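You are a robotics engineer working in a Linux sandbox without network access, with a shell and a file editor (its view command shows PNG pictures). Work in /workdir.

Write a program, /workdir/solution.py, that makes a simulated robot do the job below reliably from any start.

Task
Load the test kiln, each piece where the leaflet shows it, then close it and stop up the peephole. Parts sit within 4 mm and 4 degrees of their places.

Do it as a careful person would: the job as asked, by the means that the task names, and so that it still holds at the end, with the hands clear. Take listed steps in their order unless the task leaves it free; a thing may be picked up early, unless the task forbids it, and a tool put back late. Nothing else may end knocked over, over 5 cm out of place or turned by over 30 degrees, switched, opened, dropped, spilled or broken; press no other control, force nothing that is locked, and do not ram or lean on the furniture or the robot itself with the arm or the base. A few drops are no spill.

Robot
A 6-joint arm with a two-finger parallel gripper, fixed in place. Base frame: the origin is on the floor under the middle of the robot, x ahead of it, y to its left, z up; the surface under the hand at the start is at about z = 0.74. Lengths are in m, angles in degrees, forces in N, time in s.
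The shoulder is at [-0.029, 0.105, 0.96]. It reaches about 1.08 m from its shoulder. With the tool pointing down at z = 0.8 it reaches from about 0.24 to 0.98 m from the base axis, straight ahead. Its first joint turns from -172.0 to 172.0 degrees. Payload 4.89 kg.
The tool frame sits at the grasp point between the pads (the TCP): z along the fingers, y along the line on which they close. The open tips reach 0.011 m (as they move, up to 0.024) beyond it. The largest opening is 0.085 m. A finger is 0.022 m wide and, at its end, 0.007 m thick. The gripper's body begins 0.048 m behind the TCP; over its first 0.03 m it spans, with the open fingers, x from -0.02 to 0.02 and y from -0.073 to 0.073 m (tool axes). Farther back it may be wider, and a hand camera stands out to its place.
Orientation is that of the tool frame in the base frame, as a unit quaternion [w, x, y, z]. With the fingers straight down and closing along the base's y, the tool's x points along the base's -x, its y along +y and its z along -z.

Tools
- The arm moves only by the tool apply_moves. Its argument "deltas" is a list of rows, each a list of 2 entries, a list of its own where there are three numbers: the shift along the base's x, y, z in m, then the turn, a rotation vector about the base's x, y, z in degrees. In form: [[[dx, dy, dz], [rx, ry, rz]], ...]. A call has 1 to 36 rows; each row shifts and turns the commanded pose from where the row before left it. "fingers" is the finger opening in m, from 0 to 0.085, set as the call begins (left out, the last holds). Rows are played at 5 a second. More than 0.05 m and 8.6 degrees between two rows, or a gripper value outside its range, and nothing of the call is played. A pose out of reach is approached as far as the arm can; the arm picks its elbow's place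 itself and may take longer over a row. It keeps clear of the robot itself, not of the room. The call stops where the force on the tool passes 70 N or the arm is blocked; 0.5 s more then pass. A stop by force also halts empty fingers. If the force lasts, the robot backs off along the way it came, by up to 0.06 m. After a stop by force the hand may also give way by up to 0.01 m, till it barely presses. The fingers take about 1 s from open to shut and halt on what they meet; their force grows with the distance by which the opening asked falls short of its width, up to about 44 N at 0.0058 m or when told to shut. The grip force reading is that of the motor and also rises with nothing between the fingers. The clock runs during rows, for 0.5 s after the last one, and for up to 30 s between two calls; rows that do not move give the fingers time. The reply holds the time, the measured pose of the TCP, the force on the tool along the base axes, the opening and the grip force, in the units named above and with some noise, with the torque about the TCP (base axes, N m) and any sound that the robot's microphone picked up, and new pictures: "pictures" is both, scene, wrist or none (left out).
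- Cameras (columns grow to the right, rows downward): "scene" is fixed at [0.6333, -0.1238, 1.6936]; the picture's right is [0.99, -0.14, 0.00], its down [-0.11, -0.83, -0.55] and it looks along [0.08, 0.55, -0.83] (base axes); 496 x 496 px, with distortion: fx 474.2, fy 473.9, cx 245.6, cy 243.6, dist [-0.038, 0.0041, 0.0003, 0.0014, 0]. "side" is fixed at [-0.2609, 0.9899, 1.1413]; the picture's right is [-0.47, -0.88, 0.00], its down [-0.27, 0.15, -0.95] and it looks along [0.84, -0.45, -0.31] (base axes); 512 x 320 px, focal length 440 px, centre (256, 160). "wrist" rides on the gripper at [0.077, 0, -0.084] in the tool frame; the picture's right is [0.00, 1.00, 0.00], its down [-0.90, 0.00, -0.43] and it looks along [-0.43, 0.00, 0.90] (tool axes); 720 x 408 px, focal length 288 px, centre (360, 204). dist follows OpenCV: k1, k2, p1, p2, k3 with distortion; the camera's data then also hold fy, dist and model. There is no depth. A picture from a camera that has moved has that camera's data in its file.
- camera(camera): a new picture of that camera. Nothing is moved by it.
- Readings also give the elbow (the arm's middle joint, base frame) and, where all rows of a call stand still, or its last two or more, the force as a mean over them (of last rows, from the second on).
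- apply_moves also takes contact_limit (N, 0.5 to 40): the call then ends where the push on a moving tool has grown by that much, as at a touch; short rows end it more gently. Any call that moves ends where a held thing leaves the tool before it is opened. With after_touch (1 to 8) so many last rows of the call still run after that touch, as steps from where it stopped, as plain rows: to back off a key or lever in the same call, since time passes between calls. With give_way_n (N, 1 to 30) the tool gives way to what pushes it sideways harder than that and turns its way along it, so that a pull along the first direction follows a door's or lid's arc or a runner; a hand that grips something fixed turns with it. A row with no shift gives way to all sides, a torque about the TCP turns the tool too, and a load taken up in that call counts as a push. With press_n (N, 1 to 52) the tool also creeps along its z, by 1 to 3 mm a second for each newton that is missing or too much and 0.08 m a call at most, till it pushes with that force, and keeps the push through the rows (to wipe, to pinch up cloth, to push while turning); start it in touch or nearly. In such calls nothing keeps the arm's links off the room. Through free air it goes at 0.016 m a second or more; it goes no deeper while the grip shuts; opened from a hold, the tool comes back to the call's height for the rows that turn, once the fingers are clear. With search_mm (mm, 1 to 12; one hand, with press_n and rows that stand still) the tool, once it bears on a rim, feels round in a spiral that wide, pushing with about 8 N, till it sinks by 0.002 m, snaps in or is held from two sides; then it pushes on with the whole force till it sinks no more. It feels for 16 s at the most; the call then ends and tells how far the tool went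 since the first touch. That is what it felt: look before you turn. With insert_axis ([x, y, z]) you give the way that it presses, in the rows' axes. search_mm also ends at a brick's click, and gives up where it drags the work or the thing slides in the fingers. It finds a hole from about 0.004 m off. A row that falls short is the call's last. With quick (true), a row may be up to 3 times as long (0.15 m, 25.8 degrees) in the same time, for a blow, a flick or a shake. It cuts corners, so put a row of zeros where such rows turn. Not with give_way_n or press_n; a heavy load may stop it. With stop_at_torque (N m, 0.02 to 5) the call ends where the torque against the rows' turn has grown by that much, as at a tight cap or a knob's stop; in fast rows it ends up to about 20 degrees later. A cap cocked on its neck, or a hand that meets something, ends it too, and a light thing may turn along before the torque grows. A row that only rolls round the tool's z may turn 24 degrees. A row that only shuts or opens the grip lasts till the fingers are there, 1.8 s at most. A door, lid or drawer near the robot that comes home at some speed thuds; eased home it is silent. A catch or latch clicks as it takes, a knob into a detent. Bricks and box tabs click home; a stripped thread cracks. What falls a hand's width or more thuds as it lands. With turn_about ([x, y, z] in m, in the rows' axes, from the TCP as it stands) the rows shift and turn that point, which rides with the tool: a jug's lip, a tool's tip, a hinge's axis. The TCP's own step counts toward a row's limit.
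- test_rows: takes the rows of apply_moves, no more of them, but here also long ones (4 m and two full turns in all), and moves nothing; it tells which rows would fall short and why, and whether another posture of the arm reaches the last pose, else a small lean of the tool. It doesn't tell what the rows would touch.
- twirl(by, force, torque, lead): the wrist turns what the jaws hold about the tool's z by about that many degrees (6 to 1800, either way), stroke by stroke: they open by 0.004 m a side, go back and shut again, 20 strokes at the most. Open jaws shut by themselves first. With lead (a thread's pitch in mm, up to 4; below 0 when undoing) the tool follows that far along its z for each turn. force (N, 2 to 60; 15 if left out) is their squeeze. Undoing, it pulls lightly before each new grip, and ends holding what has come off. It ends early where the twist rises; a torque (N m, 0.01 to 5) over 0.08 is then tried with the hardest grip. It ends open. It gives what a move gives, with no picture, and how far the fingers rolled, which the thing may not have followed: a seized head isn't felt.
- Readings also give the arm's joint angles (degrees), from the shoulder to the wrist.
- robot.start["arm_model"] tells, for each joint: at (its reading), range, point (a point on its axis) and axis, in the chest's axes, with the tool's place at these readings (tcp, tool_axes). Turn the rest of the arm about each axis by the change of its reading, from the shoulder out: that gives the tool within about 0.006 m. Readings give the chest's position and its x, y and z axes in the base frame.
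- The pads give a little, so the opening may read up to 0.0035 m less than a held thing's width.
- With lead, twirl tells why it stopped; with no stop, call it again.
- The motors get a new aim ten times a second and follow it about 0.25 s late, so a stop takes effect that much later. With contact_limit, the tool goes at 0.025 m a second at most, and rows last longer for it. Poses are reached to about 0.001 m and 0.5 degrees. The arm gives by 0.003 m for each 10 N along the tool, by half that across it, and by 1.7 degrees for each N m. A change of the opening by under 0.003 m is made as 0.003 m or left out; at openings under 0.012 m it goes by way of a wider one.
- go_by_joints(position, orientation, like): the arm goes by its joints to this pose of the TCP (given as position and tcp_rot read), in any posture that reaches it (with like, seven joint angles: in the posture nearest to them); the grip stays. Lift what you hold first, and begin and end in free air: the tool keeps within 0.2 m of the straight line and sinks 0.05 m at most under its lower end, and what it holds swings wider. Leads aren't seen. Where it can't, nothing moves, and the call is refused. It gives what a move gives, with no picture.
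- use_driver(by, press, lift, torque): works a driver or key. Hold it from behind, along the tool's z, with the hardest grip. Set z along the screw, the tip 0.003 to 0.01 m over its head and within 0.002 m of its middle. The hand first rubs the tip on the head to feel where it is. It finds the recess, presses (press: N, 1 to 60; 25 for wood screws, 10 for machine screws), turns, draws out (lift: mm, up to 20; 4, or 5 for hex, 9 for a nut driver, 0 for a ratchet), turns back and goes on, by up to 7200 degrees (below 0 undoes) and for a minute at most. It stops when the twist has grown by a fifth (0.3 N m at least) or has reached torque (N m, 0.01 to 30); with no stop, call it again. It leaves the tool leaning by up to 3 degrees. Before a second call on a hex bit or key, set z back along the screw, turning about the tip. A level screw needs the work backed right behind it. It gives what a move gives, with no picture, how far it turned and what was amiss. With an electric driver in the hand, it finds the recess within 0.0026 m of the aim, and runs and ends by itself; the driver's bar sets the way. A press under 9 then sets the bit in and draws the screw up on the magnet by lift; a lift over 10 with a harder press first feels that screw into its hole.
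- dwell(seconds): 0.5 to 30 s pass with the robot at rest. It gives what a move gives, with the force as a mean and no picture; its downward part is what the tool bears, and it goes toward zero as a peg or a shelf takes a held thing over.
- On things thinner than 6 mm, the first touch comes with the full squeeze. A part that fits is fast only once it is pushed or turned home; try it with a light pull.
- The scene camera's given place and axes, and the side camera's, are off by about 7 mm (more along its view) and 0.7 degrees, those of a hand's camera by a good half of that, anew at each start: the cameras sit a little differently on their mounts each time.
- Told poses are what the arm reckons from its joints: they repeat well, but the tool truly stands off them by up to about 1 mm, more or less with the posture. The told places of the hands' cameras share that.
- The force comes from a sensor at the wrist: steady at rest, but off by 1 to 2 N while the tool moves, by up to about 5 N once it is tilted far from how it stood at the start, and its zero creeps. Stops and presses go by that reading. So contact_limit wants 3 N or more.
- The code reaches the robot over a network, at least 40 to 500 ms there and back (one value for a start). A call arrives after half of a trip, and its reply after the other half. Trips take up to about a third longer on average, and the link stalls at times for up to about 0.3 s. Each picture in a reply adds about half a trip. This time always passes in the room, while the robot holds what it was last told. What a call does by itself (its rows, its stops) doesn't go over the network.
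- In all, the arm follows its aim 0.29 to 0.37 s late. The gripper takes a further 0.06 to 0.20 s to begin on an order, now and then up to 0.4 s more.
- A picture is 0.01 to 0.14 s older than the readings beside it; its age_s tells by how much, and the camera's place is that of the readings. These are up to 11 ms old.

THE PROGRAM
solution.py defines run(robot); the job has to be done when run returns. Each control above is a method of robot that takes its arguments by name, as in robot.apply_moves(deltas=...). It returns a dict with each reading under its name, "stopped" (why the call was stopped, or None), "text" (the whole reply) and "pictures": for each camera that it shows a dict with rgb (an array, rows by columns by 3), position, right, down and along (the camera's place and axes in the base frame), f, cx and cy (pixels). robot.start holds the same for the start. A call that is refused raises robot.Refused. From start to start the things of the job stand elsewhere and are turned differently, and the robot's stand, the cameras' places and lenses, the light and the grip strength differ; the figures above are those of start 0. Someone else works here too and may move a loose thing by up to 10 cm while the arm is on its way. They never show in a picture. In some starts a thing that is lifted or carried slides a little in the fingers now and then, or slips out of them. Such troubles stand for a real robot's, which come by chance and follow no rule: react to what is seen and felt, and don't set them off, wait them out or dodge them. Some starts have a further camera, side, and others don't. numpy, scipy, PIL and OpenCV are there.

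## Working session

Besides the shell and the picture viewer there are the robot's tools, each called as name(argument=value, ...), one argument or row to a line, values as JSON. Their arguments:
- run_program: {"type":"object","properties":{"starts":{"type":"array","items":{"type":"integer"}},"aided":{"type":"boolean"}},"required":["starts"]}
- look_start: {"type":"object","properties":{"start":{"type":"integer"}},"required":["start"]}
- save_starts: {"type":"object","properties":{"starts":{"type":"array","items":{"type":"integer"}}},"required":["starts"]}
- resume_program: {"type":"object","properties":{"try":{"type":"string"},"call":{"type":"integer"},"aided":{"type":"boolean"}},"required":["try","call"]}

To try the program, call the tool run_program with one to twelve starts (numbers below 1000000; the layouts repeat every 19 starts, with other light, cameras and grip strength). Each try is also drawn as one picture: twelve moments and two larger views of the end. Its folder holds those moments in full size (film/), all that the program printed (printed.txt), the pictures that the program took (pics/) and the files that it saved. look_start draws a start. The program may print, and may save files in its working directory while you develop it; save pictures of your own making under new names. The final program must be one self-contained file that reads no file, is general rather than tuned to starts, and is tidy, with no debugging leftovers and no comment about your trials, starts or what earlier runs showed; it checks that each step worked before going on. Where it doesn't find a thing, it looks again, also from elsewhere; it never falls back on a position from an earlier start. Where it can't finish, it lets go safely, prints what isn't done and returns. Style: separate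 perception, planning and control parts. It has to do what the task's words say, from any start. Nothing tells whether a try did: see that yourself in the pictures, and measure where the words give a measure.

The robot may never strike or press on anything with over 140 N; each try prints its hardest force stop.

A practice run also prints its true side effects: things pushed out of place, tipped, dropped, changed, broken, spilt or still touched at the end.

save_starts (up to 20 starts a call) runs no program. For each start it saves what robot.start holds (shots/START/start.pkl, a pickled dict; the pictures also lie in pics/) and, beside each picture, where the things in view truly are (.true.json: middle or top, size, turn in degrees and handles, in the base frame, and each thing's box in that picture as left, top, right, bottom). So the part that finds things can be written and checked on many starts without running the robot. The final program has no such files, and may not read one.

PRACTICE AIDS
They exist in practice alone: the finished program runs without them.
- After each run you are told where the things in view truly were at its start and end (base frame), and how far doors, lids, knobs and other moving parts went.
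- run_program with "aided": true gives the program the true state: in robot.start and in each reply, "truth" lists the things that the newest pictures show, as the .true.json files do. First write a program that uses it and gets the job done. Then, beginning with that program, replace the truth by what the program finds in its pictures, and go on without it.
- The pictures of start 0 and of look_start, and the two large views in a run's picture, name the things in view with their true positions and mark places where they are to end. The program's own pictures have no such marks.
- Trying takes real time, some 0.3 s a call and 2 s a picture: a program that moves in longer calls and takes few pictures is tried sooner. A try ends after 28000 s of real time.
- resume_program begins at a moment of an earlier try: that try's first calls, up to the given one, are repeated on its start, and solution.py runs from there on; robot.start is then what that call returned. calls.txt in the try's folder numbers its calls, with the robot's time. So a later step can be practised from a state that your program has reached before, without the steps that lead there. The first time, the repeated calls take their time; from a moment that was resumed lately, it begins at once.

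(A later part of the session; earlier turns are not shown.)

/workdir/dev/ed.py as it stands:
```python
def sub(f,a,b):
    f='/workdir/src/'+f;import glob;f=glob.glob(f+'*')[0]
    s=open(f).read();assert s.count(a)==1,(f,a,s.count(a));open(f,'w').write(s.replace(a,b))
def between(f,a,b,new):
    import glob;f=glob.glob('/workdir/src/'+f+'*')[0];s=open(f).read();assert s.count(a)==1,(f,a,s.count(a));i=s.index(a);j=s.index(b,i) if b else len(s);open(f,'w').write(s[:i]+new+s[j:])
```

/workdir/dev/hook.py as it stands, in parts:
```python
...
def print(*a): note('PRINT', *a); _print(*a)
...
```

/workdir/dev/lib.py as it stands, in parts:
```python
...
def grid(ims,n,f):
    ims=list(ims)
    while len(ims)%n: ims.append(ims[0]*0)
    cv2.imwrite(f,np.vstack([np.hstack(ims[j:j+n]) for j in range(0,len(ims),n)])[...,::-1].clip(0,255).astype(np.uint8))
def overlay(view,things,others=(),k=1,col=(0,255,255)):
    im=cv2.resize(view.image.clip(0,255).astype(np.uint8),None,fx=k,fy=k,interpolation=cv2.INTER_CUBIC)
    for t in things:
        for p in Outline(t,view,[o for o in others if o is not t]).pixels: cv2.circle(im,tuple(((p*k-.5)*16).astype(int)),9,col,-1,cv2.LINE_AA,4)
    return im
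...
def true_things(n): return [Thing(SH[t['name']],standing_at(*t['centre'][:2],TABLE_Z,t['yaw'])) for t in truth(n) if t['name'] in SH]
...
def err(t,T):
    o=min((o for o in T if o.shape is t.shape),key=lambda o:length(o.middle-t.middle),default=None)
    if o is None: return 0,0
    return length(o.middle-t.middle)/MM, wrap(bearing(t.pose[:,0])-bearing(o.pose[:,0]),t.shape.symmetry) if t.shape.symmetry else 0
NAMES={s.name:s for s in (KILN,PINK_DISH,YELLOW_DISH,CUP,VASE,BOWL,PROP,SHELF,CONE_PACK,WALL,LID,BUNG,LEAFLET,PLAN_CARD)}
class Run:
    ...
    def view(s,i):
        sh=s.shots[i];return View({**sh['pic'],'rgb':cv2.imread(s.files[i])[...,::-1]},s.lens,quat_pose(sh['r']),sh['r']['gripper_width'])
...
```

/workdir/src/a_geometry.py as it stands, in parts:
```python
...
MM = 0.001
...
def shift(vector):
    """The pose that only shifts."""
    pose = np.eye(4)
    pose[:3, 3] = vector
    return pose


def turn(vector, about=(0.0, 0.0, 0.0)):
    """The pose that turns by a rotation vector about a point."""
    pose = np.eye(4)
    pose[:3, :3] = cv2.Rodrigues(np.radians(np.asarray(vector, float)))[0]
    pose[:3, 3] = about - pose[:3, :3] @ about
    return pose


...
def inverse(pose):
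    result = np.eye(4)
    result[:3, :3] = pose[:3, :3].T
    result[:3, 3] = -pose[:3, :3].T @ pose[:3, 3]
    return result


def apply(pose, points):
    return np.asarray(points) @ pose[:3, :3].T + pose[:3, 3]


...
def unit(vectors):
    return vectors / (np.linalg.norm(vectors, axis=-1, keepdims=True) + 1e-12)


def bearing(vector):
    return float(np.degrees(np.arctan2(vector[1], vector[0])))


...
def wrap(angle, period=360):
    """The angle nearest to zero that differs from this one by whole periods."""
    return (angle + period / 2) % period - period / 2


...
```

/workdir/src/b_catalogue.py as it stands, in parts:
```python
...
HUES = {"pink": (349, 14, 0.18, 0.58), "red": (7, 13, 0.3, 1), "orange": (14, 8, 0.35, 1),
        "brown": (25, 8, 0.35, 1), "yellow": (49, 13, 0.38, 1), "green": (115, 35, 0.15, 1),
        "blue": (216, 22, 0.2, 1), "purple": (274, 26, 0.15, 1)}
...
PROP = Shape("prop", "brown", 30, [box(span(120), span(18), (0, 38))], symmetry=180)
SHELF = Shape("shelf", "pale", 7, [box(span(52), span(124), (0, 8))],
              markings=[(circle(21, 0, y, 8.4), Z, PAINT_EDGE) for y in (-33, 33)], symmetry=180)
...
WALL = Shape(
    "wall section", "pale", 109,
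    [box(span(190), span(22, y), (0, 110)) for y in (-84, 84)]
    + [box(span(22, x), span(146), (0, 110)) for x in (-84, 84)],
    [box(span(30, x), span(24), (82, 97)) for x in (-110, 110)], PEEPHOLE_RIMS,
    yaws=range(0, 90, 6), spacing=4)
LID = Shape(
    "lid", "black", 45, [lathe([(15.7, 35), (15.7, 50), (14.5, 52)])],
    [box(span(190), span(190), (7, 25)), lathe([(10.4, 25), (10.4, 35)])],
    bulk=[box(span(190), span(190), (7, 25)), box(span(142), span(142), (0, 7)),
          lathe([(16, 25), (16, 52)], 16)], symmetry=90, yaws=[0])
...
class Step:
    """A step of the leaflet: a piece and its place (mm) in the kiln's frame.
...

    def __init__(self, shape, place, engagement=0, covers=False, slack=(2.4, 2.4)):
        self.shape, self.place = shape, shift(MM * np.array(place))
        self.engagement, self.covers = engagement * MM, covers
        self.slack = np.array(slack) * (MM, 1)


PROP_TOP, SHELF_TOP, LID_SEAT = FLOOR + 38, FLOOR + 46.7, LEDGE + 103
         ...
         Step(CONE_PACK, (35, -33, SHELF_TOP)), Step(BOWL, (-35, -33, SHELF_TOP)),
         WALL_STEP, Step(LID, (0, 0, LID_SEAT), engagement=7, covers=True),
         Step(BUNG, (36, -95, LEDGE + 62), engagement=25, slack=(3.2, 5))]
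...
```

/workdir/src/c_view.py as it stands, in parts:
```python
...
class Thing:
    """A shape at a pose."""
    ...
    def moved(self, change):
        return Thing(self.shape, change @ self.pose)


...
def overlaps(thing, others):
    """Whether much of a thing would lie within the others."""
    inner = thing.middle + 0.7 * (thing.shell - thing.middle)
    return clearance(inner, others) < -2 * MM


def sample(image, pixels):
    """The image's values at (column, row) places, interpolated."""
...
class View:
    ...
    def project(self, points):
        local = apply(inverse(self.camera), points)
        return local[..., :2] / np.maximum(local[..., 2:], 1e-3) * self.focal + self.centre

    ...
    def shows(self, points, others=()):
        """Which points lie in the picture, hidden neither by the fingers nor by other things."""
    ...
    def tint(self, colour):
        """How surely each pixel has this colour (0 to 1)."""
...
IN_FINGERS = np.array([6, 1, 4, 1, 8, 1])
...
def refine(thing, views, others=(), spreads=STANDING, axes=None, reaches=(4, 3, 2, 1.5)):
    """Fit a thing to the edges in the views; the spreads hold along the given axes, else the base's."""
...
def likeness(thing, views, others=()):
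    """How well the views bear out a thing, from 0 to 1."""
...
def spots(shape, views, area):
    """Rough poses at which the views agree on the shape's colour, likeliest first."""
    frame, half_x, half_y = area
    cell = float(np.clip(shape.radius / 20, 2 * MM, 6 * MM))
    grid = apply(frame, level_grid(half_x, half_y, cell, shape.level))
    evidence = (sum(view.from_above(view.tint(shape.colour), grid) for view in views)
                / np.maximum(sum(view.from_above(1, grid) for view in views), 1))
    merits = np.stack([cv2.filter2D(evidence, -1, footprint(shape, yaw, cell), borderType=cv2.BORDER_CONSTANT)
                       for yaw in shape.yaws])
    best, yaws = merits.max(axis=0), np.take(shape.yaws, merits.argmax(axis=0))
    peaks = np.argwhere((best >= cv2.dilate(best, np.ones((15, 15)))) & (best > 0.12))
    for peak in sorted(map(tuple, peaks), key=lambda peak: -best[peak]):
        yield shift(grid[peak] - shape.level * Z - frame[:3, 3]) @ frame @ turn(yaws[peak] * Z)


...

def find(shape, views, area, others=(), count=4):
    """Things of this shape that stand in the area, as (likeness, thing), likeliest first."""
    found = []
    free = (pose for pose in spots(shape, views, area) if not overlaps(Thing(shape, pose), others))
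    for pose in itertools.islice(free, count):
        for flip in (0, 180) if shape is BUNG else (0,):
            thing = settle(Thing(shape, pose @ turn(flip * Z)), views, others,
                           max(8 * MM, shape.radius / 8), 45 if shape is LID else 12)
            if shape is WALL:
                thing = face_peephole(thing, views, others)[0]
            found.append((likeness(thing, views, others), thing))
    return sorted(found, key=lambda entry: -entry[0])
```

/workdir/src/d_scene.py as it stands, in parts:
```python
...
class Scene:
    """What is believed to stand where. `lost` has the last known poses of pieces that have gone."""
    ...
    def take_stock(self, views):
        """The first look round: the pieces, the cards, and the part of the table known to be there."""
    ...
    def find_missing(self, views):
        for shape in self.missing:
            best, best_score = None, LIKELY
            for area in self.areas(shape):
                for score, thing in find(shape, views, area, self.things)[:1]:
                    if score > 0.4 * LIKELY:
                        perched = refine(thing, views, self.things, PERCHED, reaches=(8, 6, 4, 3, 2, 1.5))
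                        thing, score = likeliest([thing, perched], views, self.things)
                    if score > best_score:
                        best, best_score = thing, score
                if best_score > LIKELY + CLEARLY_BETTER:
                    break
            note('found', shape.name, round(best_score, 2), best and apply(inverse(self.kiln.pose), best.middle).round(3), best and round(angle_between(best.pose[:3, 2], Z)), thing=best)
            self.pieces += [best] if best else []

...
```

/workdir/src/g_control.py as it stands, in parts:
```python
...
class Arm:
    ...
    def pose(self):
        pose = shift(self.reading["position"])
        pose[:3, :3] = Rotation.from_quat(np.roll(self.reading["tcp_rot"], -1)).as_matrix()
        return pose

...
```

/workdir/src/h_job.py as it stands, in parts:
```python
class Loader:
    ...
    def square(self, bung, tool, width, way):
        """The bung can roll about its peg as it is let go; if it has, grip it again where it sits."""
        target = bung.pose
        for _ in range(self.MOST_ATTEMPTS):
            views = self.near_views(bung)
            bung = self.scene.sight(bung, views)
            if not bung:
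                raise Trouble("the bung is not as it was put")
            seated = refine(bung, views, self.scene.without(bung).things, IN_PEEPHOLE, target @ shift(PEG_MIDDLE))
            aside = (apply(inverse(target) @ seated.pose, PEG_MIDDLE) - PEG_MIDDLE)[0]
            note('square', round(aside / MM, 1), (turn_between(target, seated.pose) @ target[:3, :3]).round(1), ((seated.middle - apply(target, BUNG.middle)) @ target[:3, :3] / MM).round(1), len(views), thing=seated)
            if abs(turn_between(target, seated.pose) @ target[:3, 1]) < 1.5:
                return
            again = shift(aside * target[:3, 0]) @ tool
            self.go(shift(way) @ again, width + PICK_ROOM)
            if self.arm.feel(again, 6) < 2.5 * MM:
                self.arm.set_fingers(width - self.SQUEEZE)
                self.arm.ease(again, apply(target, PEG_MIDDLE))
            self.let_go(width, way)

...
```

```bash
cd /workdir && grep -E " p(49|50|51|52) " runs/016_start23/notes.txt | cut -c1-130; grep -E " p(45|46|47|48) " runs/015_start0/notes.txt| cut -c1-130; grep -E " p(1[0-9]|2[0-7]) " runs/016_start35/notes.txt | grep -v "p10 found" | cut -c1-130;  grep -E "p10 found prop" runs/016_start35/notes.txt
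```

```text
182 p49 sight purple bowl 0.87 [0.0009 0.0052]
186 p49 grip 44.5 21.1 [-0.2, -0.6, 0.8] [-0.3 -0.5  0.1]
187 p50 hold purple bowl 0.69 0.67 [-0.2  0.2 -0. ] [-0.  -2.4  0. ] 
190 p51 hold purple bowl 0.35 0.73 [-2.1 -0.1  0.1] [ 0.  -4.4  0. ] SLID
193 p51 touch -0.4 [0.3, 0.4, 0.2] 43.9 [-0.1 -0.  -0.4]
197 p52 sight purple bowl 0.7 [0.0023 0.0051]
197 p52 placed purple bowl [2.3 0. ]
165 p45 sight cone pack 0.75 [0.0007 0.6545]
169 p45 grip 42.0 42.4 [-0.2, -0.1, 0.4] [-0.3  0.2 -0.5]
170 p46 hold cone pack 0.51 0.72 [-0.9  0.2 -0.8] [ 0.3 -1.8  0.1] 
173 p47 hold cone pack 0.26 0.61 [-0.6 -0.   3.2] [-0.   5.9  0. ] SLID
176 p47 touch 1.4 [0.0, -0.1, 0.9] 42.0 [0.  0.4 1.4]
180 p48 sight cone pack 0.69 [0.0022 0.4711]
180 p48 placed cone pack [2.2 0.5]
180 p48 move purple bowl 1.4 0.0 [ 23.  65.  44. 109.  90.  23.] 
22 p10 survey [0.7147 0.4886 0.7402] -45.0 11 13 2
22 p10 move pink dish 0.9 0.0 [ 14.  52.  71. 123.  90.  16.] 
24 p11 sight pink dish 0.88 [0.0003 0.0019]
28 p11 grip 43.6 24.2 [0.9, -0.2, 2.7] [-0.1  0.2  0.2]
29 p12 hold pink dish 0.71 0.79 [ 0.2 -0.2  0.1] [-0.  -1.4  0. ] 
32 p13 hold pink dish 0.68 0.8 [ 0.2 -0.1 -0.3] [0.1 2.1 0. ] SLID
35 p13 touch 0.8 [0.0, -0.5, 0.7] 43.6 [ 0.6 -0.1  0.8]
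39 p14 sight pink dish 0.84 [0.0001 0.0019]
39 p14 placed pink dish [0.1 0. ]
39 p14 move yellow dish 0.9 0.0 [ 23.  39.  97. 136.  90. -16.] 
41 p15 sight yellow dish 0.92 [0.0003 0.0019]
45 p15 grip 36.3 0.0 [0.9, -0.5, 0.2] [-0.3  0.2 -0.5]
47 p15 PRINT yellow dish: the fingers did not shut on the piece
51 p17 found yellow dish 0.89 [-0.067 -0.166  0.011] 0
51 p17 move yellow dish 0.9 0.0 [ 28.  38.  99. 137.  90. -14.] 
53 p18 sight yellow dish 0.9 [0.0003 0.0019]
57 p18 grip 43.6 23.5 [0.0, 0.4, 0.9] [-0.3 -0.5 -0.6]
58 p19 hold yellow dish 0.45 0.8 [-0.1 -0.3 -0.8] [0.2 0.4 0. ] 
61 p20 hold yellow dish 0.73 0.73
64 p20 touch -0.2 [0.0, 0.3, 0.7] 43.6 [ 0.4  0.5 -0.2]
68 p21 sight yellow dish 0.81 [0.0006 0.0019]
68 p21 placed yellow dish [0.6 0. ]
68 p21 PRINT prop: no grip serves
72 p23 found prop 0.93 [-0.428 -0.025  0.019] 0
72 p23 move prop 2.1 0.0 [ 57.  47.  79. 126.  90.  87.] 
74 p24 sight prop 0.82 [0.0025 0.1207]
78 p24 grip 18.0 32.5 [0.1, -0.2, 1.0] [ 0.4 -0.1  0. ]
79 p25 hold prop 0.49 0.8 [-1.2 -0.3  1.7] [-0.1  0.6  0. ] 
82 p26 hold prop 0.72 0.94 [ 4.4  0.1 -1.8] [ 0.  -0.6  0. ] SLID
85 p26 touch 1.7 [0.5, 0.2, -1.0] 18.0 [-0.3  0.1  1.7]
90 p27 sight prop 0.88 [0.0012 0.1303]
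90 p27 placed prop [1.2 0.1]
90 p27 move prop 2.7 0.0 [ 57.  60.  52. 112.  90. -79.] 
22 p10 found prop 0.89 [-0.396 -0.122  0.019] 0
22 p10 found prop 0.86 [-0.393 -0.122  0.022] 2
```

```bash
cd /workdir && cat > dev/t22.py <<'E'
exec(open('/workdir/dev/lib.py').read())
R=Run('016_start35');V=[R.view(i) for i in range(11)];k=R.scene[0];T=R.scene
print([t.shape.name for t in T])
i=[j for j,t in enumerate(T) if t.shape is PROP];others=[k]+T[3:i[1]]
area=(k.pose,.75,.5)
for p in itertools.islice(spots(PROP,V,area),8): print('spot',apply(inverse(k.pose),p[:3,3]).round(3),round(bearing(p[:,0])),overlaps(Thing(PROP,p),others))
for s,t in find(PROP,V,area,others): print(round(s,2),apply(inverse(k.pose),t.middle).round(3),round(bearing(t.pose[:,0])),overlaps(t,others))
grid([overlay(V[j],[T[i[0]]]+[t for s,t in find(PROP,V,area,others)]) for j in (5,6)],2,'view/a.png')
E
python dev/t22.py
```

```text
['kiln base', 'leaflet', 'loading plan', 'wall section', 'lid', 'shelf', 'shelf', 'prop', 'prop', 'bung', 'purple bowl', 'cone pack', 'pink dish', 'yellow dish', 'green vase', 'blue cup']
spot [-0.394 -0.124  0.   ] -35 True
spot [0.403 0.267 0.   ] -45 False
spot [0.406 0.267 0.   ] -45 False
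spot [0.41  0.267 0.   ] -45 False
spot [0.413 0.267 0.   ] -45 False
spot [0.416 0.267 0.   ] -45 False
spot [-0.431 -0.027  0.   ] -45 False
spot [-0.743  0.379  0.   ] 45 False
0.11 [0.407 0.258 0.019] -45 False
0.1 [0.409 0.257 0.019] -46 False
0.1 [0.41  0.257 0.019] -47 False
0.09 [0.412 0.256 0.019] -47 False
```

View /workdir/view/a.png

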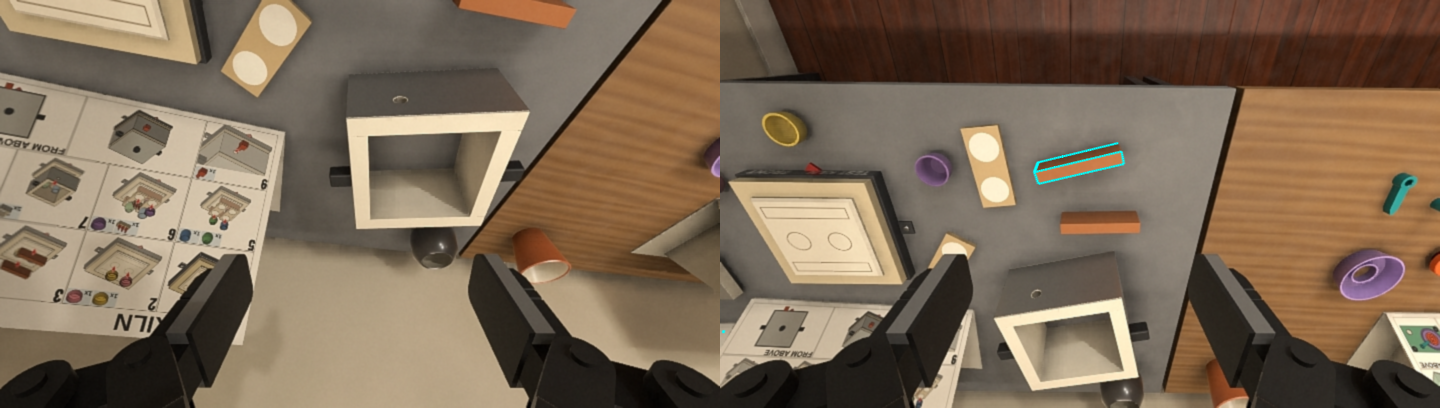

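```bash
cd /workdir && cat > dev/t23.py <<'E'
exec(open('/workdir/dev/lib.py').read())
import collections
E=collections.defaultdict(list)
for d in sorted(glob.glob('/workdir/runs/01[56]_start*'))+[x for a in sys.argv[1:] for x in glob.glob(f'/workdir/runs/{a}_start*')]:
    R=Run(d.split('/')[-1]);V=[R.view(i) for i in range(5,11)]
    for t in R.scene:
        if t.shape.colour not in HUES: continue
        sh=t.shape;o=[x for x in R.scene if x is not t];H=[];cs=[]
        for v in V:
            P,N=apply(t.pose,sh.skin[:,:3]),sh.skin[:,3:]@t.pose[:3,:3].T;P=P[(unit(v.eye-P)*N).sum(1)>.3];P=P[v.shows(P,o)]
            if len(P)>5: H.append(np.stack([sample(c,v.project(P)) for c in v.shades],1));cs.append(sample(v.tint(sh.colour),v.project(P)).mean())
        if H:
            H=np.vstack(H);H[:,0]=wrap(H[:,0]-HUES[sh.colour][0])+HUES[sh.colour][0];E[sh.name].append([*np.percentile(H[:,0],(20,50,80)),*np.percentile(H[:,1],(20,50,80)),np.percentile(H[:,2],20),np.mean(cs)])
np.set_printoptions(suppress=True,linewidth=200)
for k,v in E.items():
    v=np.array(v);print(k,HUES[NAMES[k].colour],'hue',v[:,0].min().round(),v[:,1].min().round(),v[:,1].max().round(),v[:,2].max().round(),'sat',v[:,3].min().round(2),v[:,4].min().round(2),v[:,4].max().round(2),v[:,5].max().round(2),'val',v[:,6].min().round(2),'tint',np.sort(v[:,7])[[0,1,len(v)//2]].round(2))
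print(np.sort(np.array(E['prop'])[:,1]).round())
E
python dev/t23.py
```

```text
prop (25, 8, 0.35, 1) hue 21.0 22.0 25.0 25.0 sat 0.46 0.52 0.6 0.62 val 0.65 tint [0.97 0.97 1.  ]
bung (14, 8, 0.35, 1) hue 13.0 14.0 16.0 16.0 sat 0.49 0.6 0.68 0.7 val 0.67 tint [0.91 0.97 0.99]
purple bowl (274, 26, 0.15, 1) hue 267.0 269.0 274.0 280.0 sat 0.24 0.3 0.34 0.36 val 0.48 tint [0.96 0.96 1.  ]
cone pack (7, 13, 0.3, 1) hue 6.0 8.0 10.0 14.0 sat 0.48 0.58 0.68 0.71 val 0.7 tint [0.95 0.97 0.99]
pink dish (349, 14, 0.18, 0.58) hue 344.0 346.0 352.0 354.0 sat 0.27 0.33 0.35 0.38 val 0.85 tint [0.98 0.99 1.  ]
yellow dish (49, 13, 0.38, 1) hue 44.0 45.0 47.0 48.0 sat 0.45 0.55 0.58 0.63 val 0.78 tint [0.91 0.91 0.98]
green vase (115, 35, 0.15, 1) hue 103.0 107.0 115.0 118.0 sat 0.25 0.28 0.33 0.35 val 0.53 tint [0.88 0.94 0.97]
blue cup (216, 22, 0.2, 1) hue 212.0 214.0 216.0 217.0 sat 0.3 0.37 0.43 0.48 val 0.42 tint [0.91 0.93 0.98]
[22. 22. 23. 23. 23. 23. 23. 23. 23. 23. 23. 23. 23. 23. 23. 23. 23. 23. 23. 23. 23. 23. 23. 24. 24. 24. 24. 24. 24. 24. 24. 25.]
```

```bash
cd /workdir && python - <<'E'
exec(open('/workdir/dev/ed.py').read())
sub('c','''    peaks = np.argwhere((best >= cv2.dilate(best, np.ones((15, 15)))) & (best > 0.12))
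    for peak in sorted(map(tuple, peaks), key=lambda peak: -best[peak]):
        yield shift(grid[peak] - shape.level * Z - frame[:3, 3]) @ frame @ turn(yaws[peak] * Z)
''','''    best[best < cv2.dilate(best, np.ones((15, 15)))] = 0
    while best.max() > 0.12:
        row, column = peak = np.unravel_index(best.argmax(), best.shape)
        best[max(row - 10, 0):row + 11, max(column - 10, 0):column + 11] = 0
        yield shift(grid[peak] - shape.level * Z - frame[:3, 3]) @ frame @ turn(yaws[peak] * Z)
''')
sub('c','def find(shape, views, area, others=(), count=4):','def find(shape, views, area, others=(), count=6):')
sub('c','''            found.append((likeness(thing, views, others), thing))
''','''            if not overlaps(thing, others):
                found.append((likeness(thing, views, others), thing))
''')
sub('d','''                    if score > best_score:
                        best, best_score = thing, score
                if''','''                    if score > best_score and not overlaps(thing, self.things):
                        best, best_score = thing, score
                if''')
sub('b','Step(LID, (0, 0, LID_SEAT), engagement=7, covers=True),','Step(LID, (0, 0, LID_SEAT), covers=True, slack=(2.4, 2)),')
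sub('b','slack=(2.4, 2.4)):','slack=(2, 2)):')
sub('h',') < 1.5:\n                return',') < 1.3:\n                return')
E
cat > dev/t24.py <<'E'
# the survey again, offline, against the truth
exec(open('/workdir/dev/lib.py').read())
for d in [x for a in sys.argv[1:] for x in sorted(glob.glob(f'/workdir/runs/{a}*'))]:
    R=Run(d.split('/')[-1]);V=[R.view(i) for i in range(11)];S=Scene(R.scene[0]);sc={}
    def note(*a,**k): sc.setdefault(a[1],[]).append(a[2])
    t0=time.time();S.take_stock(V);T=true_things(int(d.split('start')[1]))
    E=[(t.shape.name,*np.round(err(t,T),1)) for t in S.pieces]
    print(d.split('/')[-1],len(S.pieces),len(S.cards),'min score',min((min(v),k) for k,v in sc.items()),'bad',[e for e in E if e[1]>4 or abs(e[2])>4],round(time.time()-t0),flush=True)
E
export OMP_NUM_THREADS=1 OPENBLAS_NUM_THREADS=1; python dev/t24.py 016_start2 > /tmp/a.txt & python dev/t24.py 016_start3 015; wait; cat /tmp/a.txt
```

```text
016_start30 13 2 min score (0.67, 'cone pack') bad [] 20
016_start31 13 2 min score (0.68, 'purple bowl') bad [] 18
016_start32 13 2 min score (0.66, 'wall section') bad [] 18
016_start35 13 2 min score (0.7, 'wall section') bad [] 18
016_start36 13 2 min score (0.6, 'cone pack') bad [] 19
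015_start0 13 2 min score (0.66, 'purple bowl') bad [] 19
015_start10 13 2 min score (0.72, 'purple bowl') bad [] 20
015_start3 13 2 min score (0.69, 'cone pack') bad [] 19
015_start9 13 2 min score (0.64, 'purple bowl') bad [] 19
016_start20 13 2 min score (0.58, 'cone pack') bad [] 20
016_start21 13 2 min score (0.7, 'wall section') bad [] 18
016_start23 13 2 min score (0.69, 'wall section') bad [] 18
016_start24 13 2 min score (0.72, 'wall section') bad [] 19
016_start25 13 2 min score (0.68, 'purple bowl') bad [] 19
016_start26 13 2 min score (0.69, 'green vase') bad [] 18
016_start27 13 2 min score (0.71, 'cone pack') bad [] 19
```

```bash
cd /workdir && cat > dev/t25.py <<'E'
# first in-hand picture: true score against shifted beliefs
exec(open('/workdir/dev/lib.py').read())
import collections
E=collections.defaultdict(list)
for d in sorted(glob.glob('/workdir/runs/01[56]_start*')):
    R=Run(d.split('/')[-1]);N=R.notes
    for a,n in zip(N,N[1:]):
        if a[2].startswith('grip') and n[2].startswith('hold'):
            t=Thing(NAMES[n[3][0]],n[3][1]);v=R.view(n[1]);ax=unit(v.tool[:3,0]*(1,1,0));row=[likeness(t,[v])]
            if t.shape in(PROP,SHELF,WALL):
                for s in (-50,50,-25,25): row.append(likeness(refine(t.moved(shift(s*MM*ax)),[v],(),IN_FINGERS,v.tool),[v]))
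            E[t.shape.name].append(row)
for k,v in E.items():
    v=np.array(v);print(k,len(v),'true',np.sort(v[:,0])[[0,1,2,len(v)//2]].round(2),'shifted med',np.median(v[:,1:],0).round(2),'max',v[:,1:].max(0).round(2),'gap min',(v[:,:1]-v[:,1:]).min(0).round(2))
E
export OMP_NUM_THREADS=1; python dev/t25.py
```

```text
pink dish 16 true [0.77 0.78 0.78 0.82] shifted med [] max [] gap min []
yellow dish 16 true [0.76 0.77 0.78 0.81] shifted med [] max [] gap min []
prop 32 true [0.7  0.8  0.81 0.92] shifted med [0.48 0.55 0.61 0.57] max [0.59 0.83 0.76 0.87] gap min [0.23 0.13 0.05 0.09]
shelf 32 true [0.51 0.86 0.88 0.91] shifted med [0.23 0.28 0.29 0.3 ] max [0.32 0.38 0.35 0.38] gap min [0.46 0.35 0.4  0.35]
green vase 17 true [0.67 0.74 0.75 0.8 ] shifted med [] max [] gap min []
blue cup 16 true [0.8  0.84 0.85 0.9 ] shifted med [] max [] gap min []
cone pack 17 true [0.68 0.69 0.69 0.73] shifted med [] max [] gap min []
purple bowl 16 true [0.67 0.67 0.68 0.74] shifted med [] max [] gap min []
wall section 19 true [0.28 0.51 0.64 0.71] shifted med [0.17 0.33 0.3  0.4 ] max [0.34 0.44 0.42 0.48] gap min [-0.06  0.15  0.01 -0.18]
lid 16 true [0.79 0.8  0.8  0.84] shifted med [] max [] gap min []
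bung 18 true [0.62 0.65 0.75 0.84] shifted med [] max [] gap min []
```

```bash
cd /workdir && wc -l src/*.py
```

```text
  171 src/a_geometry.py
  200 src/b_catalogue.py
  480 src/c_view.py
  160 src/d_scene.py
   88 src/e_arm.py
  200 src/f_plan.py
  133 src/g_control.py
  290 src/h_job.py
 1722 total
```

```bash
cd /workdir && cat src/a_*.py src/b_*.py
```

```text
"""Load the test kiln as its leaflet shows, close it and stop up the peephole.

The file has five parts: geometry, the catalogue of things, perception, planning and control.
Poses are 4 x 4 matrices in the robot's base frame; lengths are in m and angles in degrees.
"""
import copy
import functools
import itertools
from collections import Counter, namedtuple

import cv2
import numpy as np
from scipy.spatial import ConvexHull
from scipy.spatial.transform import Rotation

# ======================================================================================
# Geometry
# ======================================================================================

MM = 0.001
X, Y, Z = np.eye(3)


def shift(vector):
    """The pose that only shifts."""
    pose = np.eye(4)
    pose[:3, 3] = vector
    return pose


def turn(vector, about=(0.0, 0.0, 0.0)):
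    """The pose that turns by a rotation vector about a point."""
    pose = np.eye(4)
    pose[:3, :3] = cv2.Rodrigues(np.radians(np.asarray(vector, float)))[0]
    pose[:3, 3] = about - pose[:3, :3] @ about
    return pose


def standing_at(x, y, z, yaw):
    return shift((x, y, z)) @ turn(yaw * Z)


def inverse(pose):
    result = np.eye(4)
    result[:3, :3] = pose[:3, :3].T
    result[:3, 3] = -pose[:3, :3].T @ pose[:3, 3]
    return result


def apply(pose, points):
    return np.asarray(points) @ pose[:3, :3].T + pose[:3, 3]


def turn_between(start, end):
    """The rotation vector, in base axes, that takes one orientation to another."""
    return Rotation.from_matrix(end[:3, :3] @ start[:3, :3].T).as_rotvec(degrees=True)


def is_near(first, second, distance, angle):
    return length(first[:3, 3] - second[:3, 3]) < distance and length(turn_between(first, second)) < angle


def blend(start, end, share):
    """The pose part way along the straight move from start to end."""
    pose = turn(turn_between(start, end) * share, start[:3, 3]) @ start
    return shift((end[:3, 3] - start[:3, 3]) * share) @ pose


def length(vector):
    return float(np.linalg.norm(vector))


def unit(vectors):
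    return vectors / (np.linalg.norm(vectors, axis=-1, keepdims=True) + 1e-12)


def bearing(vector):
    return float(np.degrees(np.arctan2(vector[1], vector[0])))


def angle_between(first, second):
    return float(np.degrees(np.arccos(np.clip(unit(first) @ unit(second), -1, 1))))


def wrap(angle, period=360):
    """The angle nearest to zero that differs from this one by whole periods."""
    return (angle + period / 2) % period - period / 2


def level_grid(half_x, half_y, cell, z=0.0):
    """Points on a level, in rows along x."""
    x, y = (np.arange(-round(half / cell), round(half / cell) + 1) * cell for half in (half_x, half_y))
    return np.stack(np.broadcast_arrays(x, y[:, None], z), axis=-1)


def box(x, y, z, top=None):
    """Corners of a box from three (low, high) spans in mm; `top` narrows its upper face."""
    faces = ((x, y, z[0]), (*(top or (x, y)), z[1]))
    return MM * np.array([(a, b, c) for xs, ys, c in faces for a in xs for b in ys], float)


def span(size, middle=0.0):
    return middle - size / 2, middle + size / 2


def lathe(profile, sides=36):
    """Corners of a round body about z from (radius, height) pairs in mm."""
    angles = np.arange(sides) * 2 * np.pi / sides
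    return MM * np.vstack([np.c_[r * np.cos(angles), r * np.sin(angles), np.full(sides, z)]
                           for r, z in profile])


def circle(radius, x, y, z):
    return lathe([(radius, z)]) + MM * np.array([x, y, 0])


def rectangle(x, y, z):
    return box(x, y, (z, z))[[0, 1, 3, 2]]


def along_segment(start, end, spacing):
    count = max(1, round(length(end - start) / spacing))
    return start + np.outer((np.arange(count) + 0.5) / count, end - start)


class Solid:
    """A convex body."""

    def __init__(self, corners):
        self.corners = corners
        self.low, self.high = corners.min(axis=0), corners.max(axis=0)
        self.hull = ConvexHull(corners)
        self.planes = np.unique(self.hull.equations.round(6), axis=0)

    def distance(self, points):
        """About how far points lie outside (negative: inside)."""
        return (points @ self.planes[:, :3].T + self.planes[:, 3]).max(axis=-1)

    def hides(self, points, eye, margin):
        """Which sight lines from points to the eye pass through the body, grown by margin."""
        outside = points @ self.planes[:, :3].T + self.planes[:, 3] - margin
        rate = (eye - points) @ self.planes[:, :3].T
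        cross = -outside / np.where(np.abs(rate) < 1e-12, 1e-12, rate)
        enter = np.where(rate < 0, cross, 0).max(axis=1, initial=0)
        leave = np.where(rate >= 0, cross, 1).min(axis=1, initial=1)
        return enter < leave

    def edges(self):
        """Each edge as its two ends and the normals of the two faces that meet there."""
        normals = self.hull.equations[:, :3]
        for face, neighbours in enumerate(self.hull.neighbors):
            for corner, other in enumerate(neighbours):
                if other > face and normals[face] @ normals[other] < 0.99999:
                    ends = self.corners[np.delete(self.hull.simplices[face], corner)]
                    yield ends[0], ends[1], normals[face], normals[other]

    def surface(self, spacing):
        """Points spread over the surface, corners and edges included, with their normals."""
        points, normals = [], []
        for triangle, plane in zip(self.corners[self.hull.simplices], self.hull.equations):
            sides = np.linalg.norm(triangle - np.roll(triangle, 1, axis=0), axis=1)
            count = int(np.ceil(2 * sides.max() / spacing))
            mix = np.array([(i, j, count - i - j) for i in range(count + 1)
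                            for j in range(count + 1 - i)]) / count
            points.append(mix @ triangle)
            normals.append(np.tile(plane[:3], (len(mix), 1)))
        points, normals = np.vstack(points), np.vstack(normals)
        keep = np.unique(np.floor(points / spacing + 0.25), axis=0, return_index=True)[1]
        return points[keep], normals[keep]


# ======================================================================================
# Catalogue: the shapes of the things and of the hand, and what the leaflet asks for
# ======================================================================================

TABLE_Z = 0.74
BODY_EDGE, PAINT_EDGE, PEN_LINE, ROUND_LIP = range(4)  # a round lip shows only where it hides the inside


# Hue, its tolerance and the span of saturation, with the table's grey taken as neutral.
HUES = {"pink": (349, 14, 0.18, 0.58), "red": (7, 13, 0.3, 1), "orange": (14, 8, 0.35, 1),
        "brown": (25, 8, 0.35, 1), "yellow": (49, 13, 0.38, 1), "green": (115, 35, 0.15, 1),
        "blue": (216, 22, 0.2, 1), "purple": (274, 26, 0.15, 1)}


class Shape:
    """A kind of thing, standing on z = 0 of its own frame.

    It is known by its `tinted` solids, which have the `colour`; their section at `level` (mm) is
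    sought at the `yaws`. `markings` are (closed outline, face normal, kind of edge), `bulk` is a
    coarse stand-in for all solids, `symmetry` the least turn about z that changes nothing (0: round).
    """

    def __init__(self, name, colour, level, tinted, plain=(), markings=(), bulk=(), symmetry=360,
                 yaws=None, spacing=3):
        self.name, self.colour, self.level, self.symmetry = name, colour, level * MM, symmetry
        self.yaws = yaws or range(0, symmetry or 1, 10)
        self.tinted = [Solid(corners) for corners in tinted]
        self.solids = self.tinted + [Solid(corners) for corners in plain]
        self.bulk = [Solid(corners) for corners in bulk] or self.solids
        self.corners = np.vstack([solid.corners for solid in self.bulk])
        self.height = self.corners[:, 2].max()
        self.middle = (self.corners.min(axis=0) + self.corners.max(axis=0)) / 2
        self.radius = np.linalg.norm(self.corners[:, :2], axis=1).max()
        self.edges = self._sample_edges(markings, spacing * MM)
        self.skin = self._sample_skin(2 * spacing * MM)
        self.shell = np.vstack([solid.surface(3 * spacing * MM)[0] for solid in self.bulk])

    def _exposed(self, points, solid):
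        others = [other.distance(points) for other in self.solids if other is not solid]
        return np.min(others, axis=0) > 0.3 * MM if others else np.ones(len(points), bool)

    def _sample_edges(self, markings, spacing):
        """Rows of point, direction, the two face normals and the kind of edge."""
        def rows(start, end, first, second, kind):
            return [(*point, *unit(end - start), *first, *second, kind)
                    for point in along_segment(start, end, spacing)]

        found = []
        for solid in self.solids:
            own = np.array([row for edge in solid.edges() for row in rows(*edge, BODY_EDGE)])
            found.append(own[self._exposed(own[:, :3], solid)])
        for outline, normal, kind in markings:
            for start, end in zip(outline, np.roll(outline, -1, axis=0)):
                second = np.cross(normal, unit(end - start)) if kind == ROUND_LIP else normal
                found.append(np.array(rows(start, end, normal, second, kind)))
        return np.vstack(found)

    def _sample_skin(self, spacing):
        """Rows of point and normal, well inside the faces that show the colour."""
        found = []
        for solid in self.tinted:
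            points, normals = solid.surface(spacing)
            points += 0.1 * (solid.corners.mean(axis=0) - points) * (1 - np.abs(normals))
            found.append(np.c_[points, normals][self._exposed(points, solid)])
        skin = np.vstack(found)
        return skin[skin[:, 5] > 0.3] if self.colour == "pale" else skin


def pot(name, colour, profile, mouth, lip=PAINT_EDGE):
    radius, height = max(r for r, _ in profile), profile[-1][1]
    return Shape(name, colour, height / 2, [lathe(profile)],
                 markings=[(circle(mouth, 0, 0, height), Z, lip)],
                 bulk=[lathe([(radius, 0), (radius, height)], 16)], symmetry=0)


def peg(profile, x, z, sides=36):
    """A round body along y from (radius, y) pairs in mm."""
    return lathe(profile, sides)[:, [0, 2, 1]] + MM * np.array([x, 0, z])


def tent(name, width):
    """A folded card that stands with its ridge along x."""
    def prism(*outline):
        return MM * np.array([(x, y, z) for x in span(width) for y, z in outline])

    return Shape(name, "pale", 1, [prism((-140, 0), (-90, 0), (-90, 94.6))],
                 [prism((-90, 0), (-90, 94.6), (0, 265), (140, 0))], yaws=range(-40, 41, 4), spacing=10)


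LEDGE, FLOOR = 35, 43
DISH_PROFILE = [(14, 0), (17.5, 3), (20, 7), (21.6, 13), (22.3, 22), (21.8, 22.5)]
PEEPHOLE_RIMS = [(peg([(8, -95)], 36, 74), -Y, PAINT_EDGE), (peg([(8, -73)], 36, 74), Y, PAINT_EDGE)]
FRONT_ARROW = MM * np.array([0, -106, 2])

KILN = Shape(
    "kiln base", "pale", LEDGE - 1, [box(span(190), span(190), (21, LEDGE))],
    [box(span(196), span(196), (0, 21)),
     np.vstack([box(span(144), span(144), (LEDGE, 39)), rectangle(span(136), span(136), FLOOR)])],
    [(circle(16.4, x, 0, FLOOR + 0.4), Z, PEN_LINE) for x in (-31, 31)]
    + [(rectangle(span(120.7), span(17.7, y), FLOOR + 0.4), Z, PEN_LINE) for y in (-50, 50)],
    symmetry=180, spacing=4)
PINK_DISH = pot("pink dish", "pink", DISH_PROFILE, 19)
YELLOW_DISH = pot("yellow dish", "yellow", DISH_PROFILE, 19)
CUP = pot("blue cup", "blue", [(16, 0), (18.7, 3), (20.3, 8), (20.3, 37.5), (19.8, 38)], 17)
VASE = pot("green vase", "green",
           [(14, 0), (17.5, 4), (20, 10), (21, 18), (19.8, 28), (17, 36), (14.4, 41.2), (13.2, 42)], 11)
BOWL = pot("purple bowl", "purple",
           [(14, 0), (17.5, 4), (20.5, 10), (22.3, 18), (23.1, 27.5), (22.4, 28.2)], 20.5, ROUND_LIP)
PROP = Shape("prop", "brown", 30, [box(span(120), span(18), (0, 38))], symmetry=180)
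SHELF = Shape("shelf", "pale", 7, [box(span(52), span(124), (0, 8))],
              markings=[(circle(21, 0, y, 8.4), Z, PAINT_EDGE) for y in (-33, 33)], symmetry=180)
CONE_PACK = Shape(
    "cone pack", "red", 15,
    [box(span(8, x), span(8), (12, 36), (span(2.5, x), span(2.5))) for x in (-13, 0, 13)],
    [box(span(41.6), span(17.8), (0, 12))],
    bulk=[box(span(42), span(18), (0, 12)), box(span(34), span(8), (12, 36), (span(29), span(3)))],
    symmetry=180, spacing=1.5)
WALL = Shape(
    "wall section", "pale", 109,
    [box(span(190), span(22, y), (0, 110)) for y in (-84, 84)]
    + [box(span(22, x), span(146), (0, 110)) for x in (-84, 84)],
    [box(span(30, x), span(24), (82, 97)) for x in (-110, 110)], PEEPHOLE_RIMS,
    yaws=range(0, 90, 6), spacing=4)
LID = Shape(
    "lid", "black", 45, [lathe([(15.7, 35), (15.7, 50), (14.5, 52)])],
    [box(span(190), span(190), (7, 25)), lathe([(10.4, 25), (10.4, 35)])],
    bulk=[box(span(190), span(190), (7, 25)), box(span(142), span(142), (0, 7)),
          lathe([(16, 25), (16, 52)], 16)], symmetry=90, yaws=[0])
BUNG = Shape(
    "bung", "orange", 14,
    [box(span(23.6), (-24.8, -0.5), (0, 23.6)), peg([(7, -0.5), (7, 22), (5, 25)], 0, 12)],
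    bulk=[box(span(24), (-25, -0.5), (0, 24)), peg([(7, -0.5), (7, 25)], 0, 12, 8)], spacing=1.5)
PEG_MIDDLE = MM * np.array([0, 11, 12])
LEAFLET, PLAN_CARD = tent("leaflet", 420), tent("loading plan", 200)
DECKS = {PROP: 38, SHELF: 8.7, WALL: 110, LID: 25}  # the heights (mm) at which they can bear a piece


class Step:
    """A step of the leaflet: a piece and its place (mm) in the kiln's frame.

    That frame has x to the right and y to the back, away from the red arrow. A piece that goes
    in snugly has an `engagement` (mm); one that `covers` others shuts them off from the hand.
    `slack` is the distance (mm) and the turn that are let pass, as the camera measures them.
    """

    def __init__(self, shape, place, engagement=0, covers=False, slack=(2, 2)):
        self.shape, self.place = shape, shift(MM * np.array(place))
        self.engagement, self.covers = engagement * MM, covers
        self.slack = np.array(slack) * (MM, 1)


PROP_TOP, SHELF_TOP, LID_SEAT = FLOOR + 38, FLOOR + 46.7, LEDGE + 103
WALL_STEP = Step(WALL, (0, 0, LEDGE), engagement=8, covers=True)
STEPS = [Step(PINK_DISH, (-31, 0, FLOOR)), Step(YELLOW_DISH, (31, 0, FLOOR)),
         Step(PROP, (0, 50.5, FLOOR)), Step(PROP, (0, -50.5, FLOOR)),
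         Step(SHELF, (-35, 0, PROP_TOP), covers=True), Step(SHELF, (35, 0, PROP_TOP)),
         Step(VASE, (35, 33, SHELF_TOP)), Step(CUP, (-35, 33, SHELF_TOP)),
         Step(CONE_PACK, (35, -33, SHELF_TOP)), Step(BOWL, (-35, -33, SHELF_TOP)),
         WALL_STEP, Step(LID, (0, 0, LID_SEAT), covers=True, slack=(2.4, 2)),
         Step(BUNG, (36, -95, LEDGE + 62), engagement=25, slack=(3.2, 5))]

WIDEST_OPENING = 0.085
CAMERA_AT = np.array([0.077, 0.0, -0.084])
CAMERA_ALONG = unit(np.array([-0.43, 0.0, 0.903]))


def finger_reach(opening):
    """How far the fingertips stand beyond the TCP; they swing forward as they close."""
    return 0.92 * np.sqrt(0.0572 ** 2 - (opening / 2 - 0.0049) ** 2) - 0.0286


@functools.cache
def fingers(opening_mm):
    """The solids of both fingers and their linkage, in the tool frame."""
    inner, tip = opening_mm / 2, finger_reach(opening_mm * MM) / MM

    def slab(half_width, outline):
        return MM * np.array([(x, y, z) for x in (-half_width, half_width) for y, z in outline])

    parts = [slab(11, [(inner, tip), (inner + 7.5, tip), (inner + 7.5, tip - 38), (inner, tip - 38)]),
             slab(8, [(inner + 7, tip - 1), (inner + 15, tip - 16), (inner + 16, tip - 38),
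                      (inner + 7, tip - 38)]),
             slab(14, [(inner + 1, tip - 38), (inner + 17, tip - 34), (inner + 33, tip - 47),
                       (inner + 33, tip - 57), (inner + 1, tip - 52)]),
             slab(20, [(inner + 1, tip - 46), (inner + 31, tip - 52), (inner / 2 + 52, -76),
                       (36, -92), (6, -80)])]
    return [Solid(part * (1, side, 1)) for part in parts for side in (1, -1)]


@functools.cache
def hand_points(opening_mm):
    """Points all over the hand, its camera and the wrist, in the tool frame."""
    camera = apply(shift(CAMERA_AT) @ turn(-25.5 * Y), box(span(34), span(50), (-32, 4)))
    body = [lathe([(39, -190), (39, -90), (32, -62)], 12), lathe([(60, -300), (60, -190)], 12),
            box((0, 80), span(30), (-135, -110)), box((-61, -30), span(50), (-130, -80)), camera]
    return np.vstack([solid.surface(6 * MM if i < 4 else 10 * MM)[0]
                      for i, solid in enumerate(fingers(opening_mm))]
                     + [Solid(part).surface(14 * MM)[0] for part in body])
```

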